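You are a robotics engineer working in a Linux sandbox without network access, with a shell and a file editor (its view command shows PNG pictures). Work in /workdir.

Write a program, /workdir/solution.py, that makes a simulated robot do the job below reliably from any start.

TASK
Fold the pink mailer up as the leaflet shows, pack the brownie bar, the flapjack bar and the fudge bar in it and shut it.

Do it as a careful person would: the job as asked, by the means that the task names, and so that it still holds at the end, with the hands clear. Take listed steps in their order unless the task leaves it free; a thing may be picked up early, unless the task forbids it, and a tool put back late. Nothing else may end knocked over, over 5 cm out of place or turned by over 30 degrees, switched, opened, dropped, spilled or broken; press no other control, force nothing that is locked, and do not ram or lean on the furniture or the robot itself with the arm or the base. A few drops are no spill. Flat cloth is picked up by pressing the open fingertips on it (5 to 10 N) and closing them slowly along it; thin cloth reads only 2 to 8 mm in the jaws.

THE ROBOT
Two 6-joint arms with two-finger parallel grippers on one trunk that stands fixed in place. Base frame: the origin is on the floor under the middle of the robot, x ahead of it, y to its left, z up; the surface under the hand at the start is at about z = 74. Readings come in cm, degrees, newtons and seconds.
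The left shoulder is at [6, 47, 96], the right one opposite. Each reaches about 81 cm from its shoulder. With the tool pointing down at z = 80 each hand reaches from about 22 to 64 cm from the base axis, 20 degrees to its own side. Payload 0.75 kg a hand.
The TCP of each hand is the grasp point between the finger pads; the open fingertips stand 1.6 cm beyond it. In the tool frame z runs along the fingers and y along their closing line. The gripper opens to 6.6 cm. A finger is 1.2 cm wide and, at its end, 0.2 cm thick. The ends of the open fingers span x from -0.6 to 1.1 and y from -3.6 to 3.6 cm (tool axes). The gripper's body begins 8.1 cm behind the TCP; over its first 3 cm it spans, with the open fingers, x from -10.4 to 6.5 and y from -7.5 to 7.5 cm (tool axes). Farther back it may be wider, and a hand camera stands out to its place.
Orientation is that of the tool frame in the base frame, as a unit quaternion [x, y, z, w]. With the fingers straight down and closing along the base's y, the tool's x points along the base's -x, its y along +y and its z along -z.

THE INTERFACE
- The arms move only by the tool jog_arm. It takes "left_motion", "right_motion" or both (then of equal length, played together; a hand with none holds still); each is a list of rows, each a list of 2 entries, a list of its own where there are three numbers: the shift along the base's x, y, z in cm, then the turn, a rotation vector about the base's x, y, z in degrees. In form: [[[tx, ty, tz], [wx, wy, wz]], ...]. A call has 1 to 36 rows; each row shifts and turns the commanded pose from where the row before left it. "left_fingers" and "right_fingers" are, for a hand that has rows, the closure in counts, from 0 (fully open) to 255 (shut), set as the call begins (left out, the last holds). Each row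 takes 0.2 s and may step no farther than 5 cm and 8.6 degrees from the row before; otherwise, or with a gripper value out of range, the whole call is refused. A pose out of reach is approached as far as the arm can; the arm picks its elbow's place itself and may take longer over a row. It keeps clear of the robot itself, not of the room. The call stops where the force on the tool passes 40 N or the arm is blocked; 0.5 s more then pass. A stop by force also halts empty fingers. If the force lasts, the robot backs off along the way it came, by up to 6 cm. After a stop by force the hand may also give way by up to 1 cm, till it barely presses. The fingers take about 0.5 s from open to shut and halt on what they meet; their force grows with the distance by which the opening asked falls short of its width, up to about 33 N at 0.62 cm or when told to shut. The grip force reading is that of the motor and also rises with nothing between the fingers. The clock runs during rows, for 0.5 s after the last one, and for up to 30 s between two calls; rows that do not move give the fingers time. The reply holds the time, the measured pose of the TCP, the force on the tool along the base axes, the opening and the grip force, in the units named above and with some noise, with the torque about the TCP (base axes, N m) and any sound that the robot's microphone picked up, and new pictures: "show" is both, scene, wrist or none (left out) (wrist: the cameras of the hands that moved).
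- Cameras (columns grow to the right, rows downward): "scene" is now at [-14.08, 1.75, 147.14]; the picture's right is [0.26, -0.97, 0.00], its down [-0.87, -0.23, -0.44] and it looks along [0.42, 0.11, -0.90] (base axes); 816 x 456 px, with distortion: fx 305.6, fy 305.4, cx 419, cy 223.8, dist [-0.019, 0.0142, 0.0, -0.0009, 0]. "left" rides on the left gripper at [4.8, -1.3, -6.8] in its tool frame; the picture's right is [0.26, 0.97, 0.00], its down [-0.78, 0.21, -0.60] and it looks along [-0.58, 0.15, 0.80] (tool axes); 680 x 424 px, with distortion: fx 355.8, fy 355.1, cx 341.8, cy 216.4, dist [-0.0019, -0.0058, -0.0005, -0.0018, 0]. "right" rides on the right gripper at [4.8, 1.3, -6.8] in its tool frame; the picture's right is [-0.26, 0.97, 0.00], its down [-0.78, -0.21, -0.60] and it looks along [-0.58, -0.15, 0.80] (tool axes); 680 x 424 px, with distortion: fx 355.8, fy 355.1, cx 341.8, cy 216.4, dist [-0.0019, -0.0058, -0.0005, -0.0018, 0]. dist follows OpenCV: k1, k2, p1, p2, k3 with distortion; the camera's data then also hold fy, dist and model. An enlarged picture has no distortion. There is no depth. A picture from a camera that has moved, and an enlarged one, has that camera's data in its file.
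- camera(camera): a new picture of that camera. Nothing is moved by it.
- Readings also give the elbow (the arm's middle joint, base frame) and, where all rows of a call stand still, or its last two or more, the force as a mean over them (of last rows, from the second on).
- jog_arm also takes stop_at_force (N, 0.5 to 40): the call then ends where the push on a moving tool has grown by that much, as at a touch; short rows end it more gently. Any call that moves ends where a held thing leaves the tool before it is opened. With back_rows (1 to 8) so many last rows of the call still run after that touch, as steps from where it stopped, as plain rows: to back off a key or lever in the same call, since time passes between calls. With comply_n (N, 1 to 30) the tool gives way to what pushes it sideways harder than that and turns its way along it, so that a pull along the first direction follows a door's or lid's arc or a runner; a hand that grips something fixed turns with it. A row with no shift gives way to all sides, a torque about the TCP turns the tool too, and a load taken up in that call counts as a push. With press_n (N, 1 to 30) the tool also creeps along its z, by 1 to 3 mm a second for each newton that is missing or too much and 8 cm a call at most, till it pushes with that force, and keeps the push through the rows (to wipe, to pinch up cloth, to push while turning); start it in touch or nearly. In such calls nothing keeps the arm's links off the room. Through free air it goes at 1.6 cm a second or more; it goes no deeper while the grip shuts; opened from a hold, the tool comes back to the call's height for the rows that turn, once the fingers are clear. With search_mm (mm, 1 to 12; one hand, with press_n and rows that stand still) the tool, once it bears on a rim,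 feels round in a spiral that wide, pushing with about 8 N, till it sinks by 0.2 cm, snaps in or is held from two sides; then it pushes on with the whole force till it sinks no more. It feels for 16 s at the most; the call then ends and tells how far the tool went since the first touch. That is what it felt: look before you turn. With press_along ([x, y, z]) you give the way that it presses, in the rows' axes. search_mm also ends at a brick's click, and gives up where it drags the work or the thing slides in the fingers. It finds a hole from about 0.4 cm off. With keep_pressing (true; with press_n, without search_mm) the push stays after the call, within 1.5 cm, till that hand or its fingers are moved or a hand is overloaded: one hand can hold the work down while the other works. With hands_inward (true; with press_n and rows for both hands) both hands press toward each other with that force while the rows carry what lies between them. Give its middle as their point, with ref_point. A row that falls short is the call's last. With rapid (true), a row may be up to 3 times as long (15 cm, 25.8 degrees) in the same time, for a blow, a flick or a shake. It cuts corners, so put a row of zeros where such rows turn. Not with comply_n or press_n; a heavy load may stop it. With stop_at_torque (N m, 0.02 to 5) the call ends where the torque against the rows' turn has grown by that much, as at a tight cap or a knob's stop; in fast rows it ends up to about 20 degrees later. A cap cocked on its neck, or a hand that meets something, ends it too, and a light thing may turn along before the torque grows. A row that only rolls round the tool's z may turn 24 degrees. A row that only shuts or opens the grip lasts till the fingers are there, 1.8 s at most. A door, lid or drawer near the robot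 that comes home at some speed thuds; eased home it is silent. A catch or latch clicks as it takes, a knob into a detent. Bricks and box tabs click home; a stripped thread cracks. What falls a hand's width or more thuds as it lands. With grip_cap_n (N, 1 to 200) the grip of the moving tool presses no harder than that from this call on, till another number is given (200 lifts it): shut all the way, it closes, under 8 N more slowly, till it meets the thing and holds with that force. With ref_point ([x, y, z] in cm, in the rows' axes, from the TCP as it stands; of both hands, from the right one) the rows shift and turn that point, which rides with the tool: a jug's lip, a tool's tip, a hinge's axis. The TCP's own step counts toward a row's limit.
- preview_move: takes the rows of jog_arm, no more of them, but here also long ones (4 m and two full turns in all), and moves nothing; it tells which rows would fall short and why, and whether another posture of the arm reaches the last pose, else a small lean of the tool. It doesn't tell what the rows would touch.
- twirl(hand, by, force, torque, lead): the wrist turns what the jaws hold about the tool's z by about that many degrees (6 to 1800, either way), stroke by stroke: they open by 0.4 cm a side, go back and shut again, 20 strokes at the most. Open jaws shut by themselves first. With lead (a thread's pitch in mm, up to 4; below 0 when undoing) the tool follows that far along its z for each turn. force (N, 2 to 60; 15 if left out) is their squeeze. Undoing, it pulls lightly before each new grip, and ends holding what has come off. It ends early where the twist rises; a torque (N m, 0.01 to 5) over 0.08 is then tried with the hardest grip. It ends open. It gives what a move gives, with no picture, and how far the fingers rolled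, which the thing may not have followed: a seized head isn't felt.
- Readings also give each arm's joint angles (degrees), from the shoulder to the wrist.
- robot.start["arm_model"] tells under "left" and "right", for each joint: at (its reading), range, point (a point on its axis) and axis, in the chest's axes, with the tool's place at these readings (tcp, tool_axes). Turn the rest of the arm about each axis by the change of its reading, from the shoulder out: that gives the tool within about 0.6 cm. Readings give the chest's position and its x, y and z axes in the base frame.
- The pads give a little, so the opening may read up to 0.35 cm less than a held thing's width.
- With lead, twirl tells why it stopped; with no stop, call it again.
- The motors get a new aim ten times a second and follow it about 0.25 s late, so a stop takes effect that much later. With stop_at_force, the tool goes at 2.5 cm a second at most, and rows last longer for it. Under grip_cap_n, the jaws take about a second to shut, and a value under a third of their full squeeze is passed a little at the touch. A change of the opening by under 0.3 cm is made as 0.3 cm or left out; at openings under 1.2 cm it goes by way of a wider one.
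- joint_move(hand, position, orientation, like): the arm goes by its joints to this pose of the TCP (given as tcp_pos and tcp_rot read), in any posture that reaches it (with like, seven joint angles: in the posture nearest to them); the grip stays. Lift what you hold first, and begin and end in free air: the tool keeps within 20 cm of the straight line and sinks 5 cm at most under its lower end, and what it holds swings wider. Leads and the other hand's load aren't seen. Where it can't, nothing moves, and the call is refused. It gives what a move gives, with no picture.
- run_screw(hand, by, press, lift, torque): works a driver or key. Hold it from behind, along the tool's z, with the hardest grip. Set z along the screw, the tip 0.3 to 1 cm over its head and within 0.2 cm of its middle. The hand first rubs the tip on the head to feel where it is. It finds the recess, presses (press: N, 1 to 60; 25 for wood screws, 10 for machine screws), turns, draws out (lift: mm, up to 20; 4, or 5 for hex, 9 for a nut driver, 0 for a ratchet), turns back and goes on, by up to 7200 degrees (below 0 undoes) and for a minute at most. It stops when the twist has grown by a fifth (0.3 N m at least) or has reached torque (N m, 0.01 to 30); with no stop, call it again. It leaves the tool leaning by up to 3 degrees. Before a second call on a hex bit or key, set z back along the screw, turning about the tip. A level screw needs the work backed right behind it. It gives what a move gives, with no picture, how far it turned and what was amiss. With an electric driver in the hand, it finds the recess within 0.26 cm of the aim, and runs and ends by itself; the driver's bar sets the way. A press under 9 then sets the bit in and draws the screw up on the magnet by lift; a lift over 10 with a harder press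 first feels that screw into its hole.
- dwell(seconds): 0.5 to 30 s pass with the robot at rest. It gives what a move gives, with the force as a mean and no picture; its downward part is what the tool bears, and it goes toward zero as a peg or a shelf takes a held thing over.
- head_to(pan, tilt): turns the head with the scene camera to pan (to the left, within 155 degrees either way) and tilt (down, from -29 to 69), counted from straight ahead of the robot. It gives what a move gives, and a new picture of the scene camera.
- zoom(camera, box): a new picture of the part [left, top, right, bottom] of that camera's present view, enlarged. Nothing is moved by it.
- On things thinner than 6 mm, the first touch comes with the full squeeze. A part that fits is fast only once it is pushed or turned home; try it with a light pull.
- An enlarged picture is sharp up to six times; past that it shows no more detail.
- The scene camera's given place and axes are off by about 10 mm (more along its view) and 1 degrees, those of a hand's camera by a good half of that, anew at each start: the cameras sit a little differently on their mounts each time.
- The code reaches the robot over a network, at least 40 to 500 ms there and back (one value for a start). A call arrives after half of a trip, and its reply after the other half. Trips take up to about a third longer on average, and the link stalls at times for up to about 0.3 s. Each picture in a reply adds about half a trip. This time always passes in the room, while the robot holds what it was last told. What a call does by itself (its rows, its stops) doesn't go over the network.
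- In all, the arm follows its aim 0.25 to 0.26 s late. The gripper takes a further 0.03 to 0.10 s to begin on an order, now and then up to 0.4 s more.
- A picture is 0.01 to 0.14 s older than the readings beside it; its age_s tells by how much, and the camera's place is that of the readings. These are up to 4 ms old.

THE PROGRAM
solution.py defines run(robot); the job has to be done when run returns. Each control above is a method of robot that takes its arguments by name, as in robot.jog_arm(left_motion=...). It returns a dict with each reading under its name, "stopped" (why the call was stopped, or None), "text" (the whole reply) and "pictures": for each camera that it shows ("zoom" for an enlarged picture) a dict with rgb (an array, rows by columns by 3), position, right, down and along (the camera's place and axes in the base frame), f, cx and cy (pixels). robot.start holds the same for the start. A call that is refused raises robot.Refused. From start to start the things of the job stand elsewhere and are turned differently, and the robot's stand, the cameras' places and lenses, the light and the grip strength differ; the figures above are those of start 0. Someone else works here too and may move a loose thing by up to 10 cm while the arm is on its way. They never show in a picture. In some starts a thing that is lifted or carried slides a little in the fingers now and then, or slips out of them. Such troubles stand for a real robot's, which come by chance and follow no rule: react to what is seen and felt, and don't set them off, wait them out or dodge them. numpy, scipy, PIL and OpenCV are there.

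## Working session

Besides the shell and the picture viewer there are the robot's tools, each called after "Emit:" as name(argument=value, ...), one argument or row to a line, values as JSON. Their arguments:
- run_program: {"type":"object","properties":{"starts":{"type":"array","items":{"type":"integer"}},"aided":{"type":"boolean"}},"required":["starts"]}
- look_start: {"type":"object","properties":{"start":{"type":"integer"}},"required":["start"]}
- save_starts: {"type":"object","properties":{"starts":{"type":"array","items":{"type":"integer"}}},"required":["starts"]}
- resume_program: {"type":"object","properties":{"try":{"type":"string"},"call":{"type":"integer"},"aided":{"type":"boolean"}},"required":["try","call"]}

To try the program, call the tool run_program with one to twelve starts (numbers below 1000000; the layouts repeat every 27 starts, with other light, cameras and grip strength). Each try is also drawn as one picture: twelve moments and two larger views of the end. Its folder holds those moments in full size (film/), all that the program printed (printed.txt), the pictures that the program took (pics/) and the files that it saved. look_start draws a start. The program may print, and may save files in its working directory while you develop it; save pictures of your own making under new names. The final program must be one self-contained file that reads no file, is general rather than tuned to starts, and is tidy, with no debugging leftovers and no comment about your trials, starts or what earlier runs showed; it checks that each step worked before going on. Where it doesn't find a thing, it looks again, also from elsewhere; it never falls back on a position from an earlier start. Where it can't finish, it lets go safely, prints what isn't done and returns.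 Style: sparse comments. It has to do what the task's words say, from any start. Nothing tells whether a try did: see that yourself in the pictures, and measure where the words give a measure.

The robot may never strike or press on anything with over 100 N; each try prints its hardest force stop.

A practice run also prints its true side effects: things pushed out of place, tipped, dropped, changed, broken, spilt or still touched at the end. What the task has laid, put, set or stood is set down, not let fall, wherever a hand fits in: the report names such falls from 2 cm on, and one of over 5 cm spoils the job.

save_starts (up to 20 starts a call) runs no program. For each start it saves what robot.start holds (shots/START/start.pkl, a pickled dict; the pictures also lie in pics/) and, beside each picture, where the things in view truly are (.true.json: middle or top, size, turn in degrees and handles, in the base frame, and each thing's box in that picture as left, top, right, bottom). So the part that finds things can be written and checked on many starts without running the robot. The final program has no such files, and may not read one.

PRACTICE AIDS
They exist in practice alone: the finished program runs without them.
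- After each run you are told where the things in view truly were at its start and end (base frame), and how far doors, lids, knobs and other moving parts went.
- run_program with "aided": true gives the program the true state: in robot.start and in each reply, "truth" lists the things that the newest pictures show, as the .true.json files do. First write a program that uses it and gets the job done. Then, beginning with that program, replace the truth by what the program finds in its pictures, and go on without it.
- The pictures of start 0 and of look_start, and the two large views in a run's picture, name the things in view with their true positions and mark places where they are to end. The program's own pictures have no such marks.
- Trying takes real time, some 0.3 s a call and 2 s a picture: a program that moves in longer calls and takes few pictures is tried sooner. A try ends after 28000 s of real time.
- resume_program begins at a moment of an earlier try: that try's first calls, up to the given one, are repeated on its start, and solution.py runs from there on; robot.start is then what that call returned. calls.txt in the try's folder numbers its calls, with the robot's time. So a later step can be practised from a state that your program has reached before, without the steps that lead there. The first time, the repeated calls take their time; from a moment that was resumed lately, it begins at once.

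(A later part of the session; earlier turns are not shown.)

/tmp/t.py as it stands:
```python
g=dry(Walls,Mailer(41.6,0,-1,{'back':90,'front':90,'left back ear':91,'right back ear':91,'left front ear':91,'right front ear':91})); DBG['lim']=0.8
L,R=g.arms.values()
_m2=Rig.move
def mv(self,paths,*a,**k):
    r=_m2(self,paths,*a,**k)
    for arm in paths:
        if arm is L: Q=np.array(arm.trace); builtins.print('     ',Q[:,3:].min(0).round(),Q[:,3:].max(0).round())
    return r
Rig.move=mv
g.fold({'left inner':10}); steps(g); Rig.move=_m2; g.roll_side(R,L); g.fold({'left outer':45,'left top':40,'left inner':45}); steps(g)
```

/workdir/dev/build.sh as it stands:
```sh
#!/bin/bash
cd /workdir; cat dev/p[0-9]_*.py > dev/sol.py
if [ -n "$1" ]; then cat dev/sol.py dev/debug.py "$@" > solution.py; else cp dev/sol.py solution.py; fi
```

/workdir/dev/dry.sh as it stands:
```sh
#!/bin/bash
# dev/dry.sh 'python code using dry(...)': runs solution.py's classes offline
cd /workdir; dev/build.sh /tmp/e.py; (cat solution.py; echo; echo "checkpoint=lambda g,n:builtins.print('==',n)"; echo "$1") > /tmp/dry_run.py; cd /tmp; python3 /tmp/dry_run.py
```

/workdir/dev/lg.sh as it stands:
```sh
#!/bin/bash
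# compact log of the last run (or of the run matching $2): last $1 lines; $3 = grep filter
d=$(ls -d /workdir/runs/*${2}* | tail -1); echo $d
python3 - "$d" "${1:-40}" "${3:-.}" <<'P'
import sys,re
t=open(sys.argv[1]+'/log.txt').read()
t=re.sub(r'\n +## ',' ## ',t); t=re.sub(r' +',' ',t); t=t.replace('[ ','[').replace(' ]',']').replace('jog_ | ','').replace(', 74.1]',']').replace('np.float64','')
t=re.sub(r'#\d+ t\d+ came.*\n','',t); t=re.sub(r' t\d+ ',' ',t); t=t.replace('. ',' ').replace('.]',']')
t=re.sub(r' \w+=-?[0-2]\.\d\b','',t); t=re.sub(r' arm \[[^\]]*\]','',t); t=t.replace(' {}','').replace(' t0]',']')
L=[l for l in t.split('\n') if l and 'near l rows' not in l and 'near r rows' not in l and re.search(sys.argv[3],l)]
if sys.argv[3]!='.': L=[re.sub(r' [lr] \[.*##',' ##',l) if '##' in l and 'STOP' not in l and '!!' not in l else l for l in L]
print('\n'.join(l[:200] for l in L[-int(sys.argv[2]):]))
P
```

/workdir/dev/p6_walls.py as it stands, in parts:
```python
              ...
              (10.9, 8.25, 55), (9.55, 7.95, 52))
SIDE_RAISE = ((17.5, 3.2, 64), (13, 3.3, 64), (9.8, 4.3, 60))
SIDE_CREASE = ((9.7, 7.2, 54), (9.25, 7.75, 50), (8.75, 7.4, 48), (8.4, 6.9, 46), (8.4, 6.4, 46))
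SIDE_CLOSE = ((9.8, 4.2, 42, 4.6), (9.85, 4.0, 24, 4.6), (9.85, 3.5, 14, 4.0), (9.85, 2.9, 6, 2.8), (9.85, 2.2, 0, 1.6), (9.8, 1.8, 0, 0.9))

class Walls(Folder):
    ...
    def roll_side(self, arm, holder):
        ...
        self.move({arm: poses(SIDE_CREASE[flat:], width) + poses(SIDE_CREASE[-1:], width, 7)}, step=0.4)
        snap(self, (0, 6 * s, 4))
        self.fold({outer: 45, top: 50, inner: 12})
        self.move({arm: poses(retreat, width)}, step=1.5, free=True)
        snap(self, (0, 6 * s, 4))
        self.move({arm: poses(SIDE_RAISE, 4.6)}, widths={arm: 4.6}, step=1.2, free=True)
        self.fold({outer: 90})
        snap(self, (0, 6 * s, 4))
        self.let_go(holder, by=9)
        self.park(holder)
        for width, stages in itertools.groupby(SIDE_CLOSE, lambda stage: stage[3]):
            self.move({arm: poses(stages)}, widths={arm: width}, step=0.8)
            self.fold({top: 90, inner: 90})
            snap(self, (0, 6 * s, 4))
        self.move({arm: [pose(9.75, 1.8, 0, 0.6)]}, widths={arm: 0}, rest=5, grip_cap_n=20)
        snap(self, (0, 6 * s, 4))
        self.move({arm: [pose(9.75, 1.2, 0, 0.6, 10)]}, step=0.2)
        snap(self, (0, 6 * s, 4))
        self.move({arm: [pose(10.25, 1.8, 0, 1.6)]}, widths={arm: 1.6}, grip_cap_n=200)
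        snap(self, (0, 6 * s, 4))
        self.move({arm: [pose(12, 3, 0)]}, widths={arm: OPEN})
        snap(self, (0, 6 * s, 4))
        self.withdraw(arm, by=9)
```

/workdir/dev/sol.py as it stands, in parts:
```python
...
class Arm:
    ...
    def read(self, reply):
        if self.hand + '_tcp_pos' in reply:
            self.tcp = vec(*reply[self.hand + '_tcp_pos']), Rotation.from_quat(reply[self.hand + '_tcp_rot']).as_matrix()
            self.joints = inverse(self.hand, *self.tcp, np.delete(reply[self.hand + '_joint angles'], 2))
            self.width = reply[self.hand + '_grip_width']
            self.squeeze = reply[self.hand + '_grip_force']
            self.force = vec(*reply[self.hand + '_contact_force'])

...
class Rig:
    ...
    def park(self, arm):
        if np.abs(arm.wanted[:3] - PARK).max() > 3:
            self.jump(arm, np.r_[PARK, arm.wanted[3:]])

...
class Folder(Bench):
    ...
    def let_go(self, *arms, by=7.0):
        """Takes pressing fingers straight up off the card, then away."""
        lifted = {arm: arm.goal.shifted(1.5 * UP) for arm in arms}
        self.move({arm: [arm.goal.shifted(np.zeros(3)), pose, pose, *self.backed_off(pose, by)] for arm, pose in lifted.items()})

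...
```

```bash
cd /workdir
python3 - <<'E'
p='/workdir/dev/p6_walls.py'; s=open(p).read()
s=s.replace("(13, 3.3, 64), (9.8, 4.3, 60))","(13, 3.3, 64), (9.55, 4.3, 60))")
s=s.replace("((9.8, 4.2, 42, 4.6), (9.85, 4.0, 24, 4.6), (9.85, 3.5, 14, 4.0), (9.85, 2.9, 6, 2.8), (9.85, 2.2, 0, 1.6), (9.8, 1.8, 0, 0.9))",
"((9.6, 4.2, 42, 4.6), (9.7, 4.0, 24, 4.6), (9.7, 3.5, 14, 3.8), (9.7, 2.8, 5, 2.6), (9.75, 2.2, 0, 1.6), (9.8, 1.8, 0, 0.9))")
s=s.replace('''        self.let_go(holder, by=9)
        self.park(holder)
        for width, stages in itertools.groupby(SIDE_CLOSE, lambda stage: stage[3]):
''','''        for width, stages in itertools.groupby(SIDE_CLOSE, lambda stage: stage[3]):
            if width == SIDE_CLOSE[-1][3]:
                self.let_go(holder, by=9)
                self.park(holder)
''')
open(p,'w').write(s)
E
dev/dry.sh "$(cat /tmp/t.py)" 2>&1 | grep near | cut -c1-200
```

```text
   near l rows mv<roll_side B90 d405/l.wing=0.5
   near l rows mv<roll_side B90 rail/other=0.4
   near r rows mv<let_go<roll_side B90 cam/other=0.3
   near r rows pry<roll_side B90 rail/r.front ear=0.3
   near r rows pry<roll_side B90 rail/r.front ear=0.3
   near r rows roll_side B90 d405/r.wing=0.5
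   near r rows roll_side B90 rail/other=0.4
   near l rows let_go<roll_side B90 cam/other=0.3
   near l rows roll_side B90 d405/l.wing=0.5
   near l rows roll_side B90 rail/other=0.4
   near r rows let_go<roll_side B90 cam/other=0.3
```

Emit:
resume_program(
  try="050_start26",
  call=253,
  aided=true,
)

```text
start 26: the program ran to its end; ended at 728 s after 42 calls; force stops 0; side effects: none; picture: runs/054_start26/film.png
truly, at the start (base frame, cm): pink mailer middle [31.5, -3.0, 74.1], turned -87.0 degrees; brownie bar middle [32.6, 32.6, 74.9], turned 144.0 degrees; pink mailer inside top [31.9, -2.9, 74.2], turned -87.0 degrees; flapjack bar middle [30.5, -34.2, 74.8], turned 31.0 degrees; fudge bar middle [51.3, -31.8, 74.8], turned 109.0 degrees; pink mailer left outer wall middle [30.9, 9.8, 74.1], turned to 0.0 degrees (shut 90.0, open 0.0); pink mailer left back ear middle [40.1, 9.5, 74.1], turned to 0.0 degrees (shut 90.0, open 0.0); pink mailer left wall top middle [30.7, 13.2, 74.1], turned to 0.0 degrees (shut 90.0, open 0.0); pink mailer left inner wall middle [30.6, 16.6, 74.1], turned to 0.0 degrees (shut 90.0, open 0.0); pink mailer back wall middle [40.8, -2.5, 74.1], turned to -0.0 degrees (shut 90.0, open 0.0); pink mailer left front ear middle [21.8, 8.6, 74.1], turned to -0.0 degrees (shut 90.0, open 0.0); pink mailer left lid wing middle [49.6, 9.1, 74.1], turned to 0.0 degrees (shut 90.0, open 0.0); pink mailer right inner wall middle [32.5, -22.6, 74.1], turned to 0.0 degrees (shut 90.0, open 0.0); pink mailer right wall top middle [32.3, -19.2, 74.1], turned to 0.0 degrees (shut 90.0, open 0.0); pink mailer front wall middle [22.3, -3.4, 74.1], turned to 0.0 degrees (shut 90.0, open 0.0); pink mailer right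 outer wall middle [32.2, -15.7, 74.1], turned to 0.0 degrees (shut 90.0, open 0.0)
truly, at the end (base frame, cm): pink mailer middle [41.4, 0.7, 74.1], turned -90.0 degrees; brownie bar middle [32.6, 32.6, 74.9], turned 143.0 degrees; pink mailer inside top [41.8, 0.7, 74.2], turned -90.0 degrees; flapjack bar middle [30.5, -34.2, 74.8], turned 31.0 degrees; fudge bar middle [51.3, -31.8, 74.8], turned 109.0 degrees; pink mailer right lid wing middle [48.1, -10.5, 86.6], turned to 0.0 degrees (shut 90.0, open 0.0); pink mailer left lid wing middle [48.1, 11.8, 86.6], turned to 1.7 degrees (shut 90.0, open 0.0); pink mailer right inner wall middle [41.3, -18.9, 74.1], turned to 0.0 degrees (shut 90.0, open 0.0); pink mailer right wall top middle [41.3, -15.5, 74.1], turned to 0.2 degrees (shut 90.0, open 0.0); pink mailer tuck flap middle [48.5, 0.7, 95.3], turned to 0.1 degrees (shut 90.0, open 0.0); pink mailer left wall top middle [41.4, 10.1, 80.5], turned to 87.7 degrees (shut 90.0, open 0.0); pink mailer right front ear middle [37.8, -8.6, 77.2], turned to 90.3 degrees (shut 90.0, open 0.0); pink mailer right outer wall middle [41.3, -12.1, 74.1], turned to -0.0 degrees (shut 90.0, open 0.0); pink mailer right back ear middle [44.9, -8.7, 77.3], turned to 89.9 degrees (shut 90.0, open 0.0); pink mailer left outer wall middle [41.4, 10.3, 77.3], turned to 89.6 degrees (shut 90.0, open 0.0); pink mailer left front ear middle [37.9, 10.1, 77.2], turned to 89.5 degrees (shut 90.0, open 0.0)
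truly, parts that move: pink mailer left outer wall turns from 90 (shut) to 0 (open) degrees: 0 at the start, 0 to 90.4 on the way, 89.6 at the end; pink mailer left back ear turns from 90 (shut) to 0 (open) degrees: 0 at the start, 0 to 90.8 on the way, 89.5 at the end; pink mailer left wall top turns from 90 (shut) to 0 (open) degrees: 0 at the start, -0.2 to 103 on the way, 87.7 at the end; pink mailer left inner wall turns from 90 (shut) to 0 (open) degrees: 0 at the start, 0 to 95.5 on the way, 92.5 at the end; pink mailer back wall turns from 90 (shut) to 0 (open) degrees: -0 at the start, -0 to 87.8 on the way, 86.9 at the end; pink mailer left front ear turns from 90 (shut) to 0 (open) degrees: -0 at the start, -0 to 92.9 on the way, 89.5 at the end; pink mailer left lid wing turns from 90 (shut) to 0 (open) degrees: 0 at the start, 0 to 1.7 on the way, 1.7 at the end; pink mailer right inner wall turns from 90 (shut) to 0 (open) degrees: 0 at the start, 0 to 0 on the way, 0 at the end
```

```bash
cd /workdir; dev/lg.sh 32 | cut -c1-200
```

```text
/workdir/runs/054_start26
#264 l [-3.3 7.54 10.42] e[-0 0.07 -0.19] F[-8 7 3] w6.58/0
#265 l [-2.96 6.11 8.92] e[0.34 0.06 0.09] F[-1 1 8] w6.53/0
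#266 zoom ## [[41.3, 0.5] 0] F=89 B=87 lfe=93 rfe=91 lbe=91 rbe=90 lo=90 lt=87 li=21
#267 l [-3.35 16.1 15.06] e[-0.05 -0.11 0.19] F[7 -5 -4] w6.58/0
#268 zoom ## [[41.3, 0.5] 0] F=89 B=87 rfe=91 rbe=90 lt=45 li=13
#269 l [-3.37 8.63 5.99] e[-0.07 0.27 -0.37] F[-3 4 -6] w4.59/1
#270 zoom ## [[41.3, 0.5] 0] F=89 B=87 lfe=91 rfe=91 lbe=91 rbe=90 lo=87 lt=51 li=14
#271 l [-2.53 7.37 5.13] e[-0.23 -0.15 0.16] F[-8 8 2] w4.57/0
#272 zoom ## [[41.3, 0.5] 0] F=89 B=87 lfe=91 rfe=91 lbe=91 rbe=90 lo=90 lt=80 li=20
#273 l [-1.9 7.67 4.4] e[-0.1 -0.11 0.42] F[-7 9 4] w3.79/0
#274 zoom ## [[41.3, 0.5] 0] F=89 B=87 lfe=92 rfe=91 lbe=91 rbe=90 lo=89 lt=97 li=24
#275 l [-1.77 8.17 3.38] e[0.03 -0.15 0.46] F[-6 8 4] w2.62/0
#276 zoom ## [[41.3, 0.4] 0] F=89 B=87 lfe=91 rfe=91 lbe=90 rbe=90 lo=89 lt=101 li=48
#277 l [-1.69 8.51 3.16] e[0.11 -0.36 0.96] F[-2 2 1] w1.56/27 STOP stopped in row 2 (left hand): the held thing left the tool; the commanded pose is now the 
 near l jump move<_dbg_move<roll_side B89 fing/l.inner=0.0 fing/l.outer=0.0 fing/l.top=0.1 fing/l.front rail/other=0.5
#279 l [-1.75 8.71 2.69] e[0.05 -0.16 0.49] F[-4 6 3] w1.65/0
#280 zoom ## [[41.5, 0.4] -1] F=88 B=86 lfe=90 rfe=91 lbe=90 rbe=90 lo=89 lt=81 li=89
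#281 r [-4.3 -5.03 13.56] e[1.16 1.54 2.19] F[8 11 -2] w0.00/23
#283 l [-1.7 9.12 2.11] e[0.1 -0.15 0.31] F[1 -3 3] w0.90/0
#284 zoom ## [[41.5, 0.5] -1] F=88 B=86 lfe=90 rfe=90 lbe=90 rbe=90 lo=90 lt=84 li=95
#285 l [-1.71 9.2 2.1] e[0.09 -0.17 0.3] F[5 -8 1] w0.56/20
#286 zoom ## [[41.5, 0.6] -1] F=88 B=86 lfe=90 rfe=90 lbe=90 rbe=90 lo=90 lt=85 li=95
#287 l [-1.7 9.15 2.03] e[0.1 -0.22 0.83] F[-4 1 21] w0.56/20 heard:click, click HEARD heard: click, click
#288 zoom ## [[41.6, 0.6] 0] F=88 B=86 lfe=90 rfe=90 lbe=90 rbe=90 lo=90 lt=88 li=93
#289 l [-2.09 9.63 1.54] e[-0.29 0.26 -0.26] F[1 -2 -6] w1.56/1
#290 zoom ## [[41.4, 0.7] 0] F=88 B=87 lfe=90 rfe=90 lbe=90 rbe=90 lo=90 lt=88 li=92
#291 l [-2.08 8.51 3.05] e[-0.28 -0.11 0.05] F[-0 2 -6] w6.60/0
#292 zoom ## [[41.4, 0.7] 0] F=88 B=87 lfe=90 rfe=90 lbe=90 rbe=90 lo=90 lt=88 li=92
#293 l [-5.06 8.43 11.51] e[-0.47 -0.19 -0.05] F[2 -4 -4] w6.60/0
#295 zoom ## [[41.4, 0.7] 0] lfe=90 rfe=90 rbe=90 lo=90 lt=88
 survey [40.75 0.85 -0.7] off [-0.65 0.15 -0.7] (212, 8) B:88 F:87 lbe:100 lfe:94 rbe:89 rfe:91 lo:91 lt:90 li:90
=== checkpoint g at call 295
```

```bash
cd /workdir; ls; ls dev; wc -l dev/p*_*.py; cat /tmp/e.py
```

```text
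dev
pics
runs
shots
solution.py
start0
build.sh
clear.py
debug.py
dry.sh
kin.py
lg.sh
lib0.py
ls.sh
p1_geom.py
p2_vision.py
p3_motion.py
p4_survey.py
p5_fold.py
p6_walls.py
py
sheet.py
sol.py
  251 dev/p1_geom.py
  252 dev/p2_vision.py
  206 dev/p3_motion.py
  135 dev/p4_survey.py
  150 dev/p5_fold.py
  165 dev/p6_walls.py
 1159 total

def steps(g):
    L,R=g.arms.values()
    sp={'back':(40,110),'front':(0,120)}
    for h in SIDE: sp|={h+' back ear':(-45,120),h+' front ear':(-45,120)}
    g.roll_side(L,R); g.survey(sp|{'left outer':(0,95),'left top':(0,100),'left inner':(0,120)},[{'left outer':42,'left top':40,'left inner':45},{'left top':90,'left inner':90}])
    checkpoint(g,'g')
def run(robot):
    g=restore(robot,'../050_start26/ck_f.pkl'); g.__class__=Walls
    steps(g)
```

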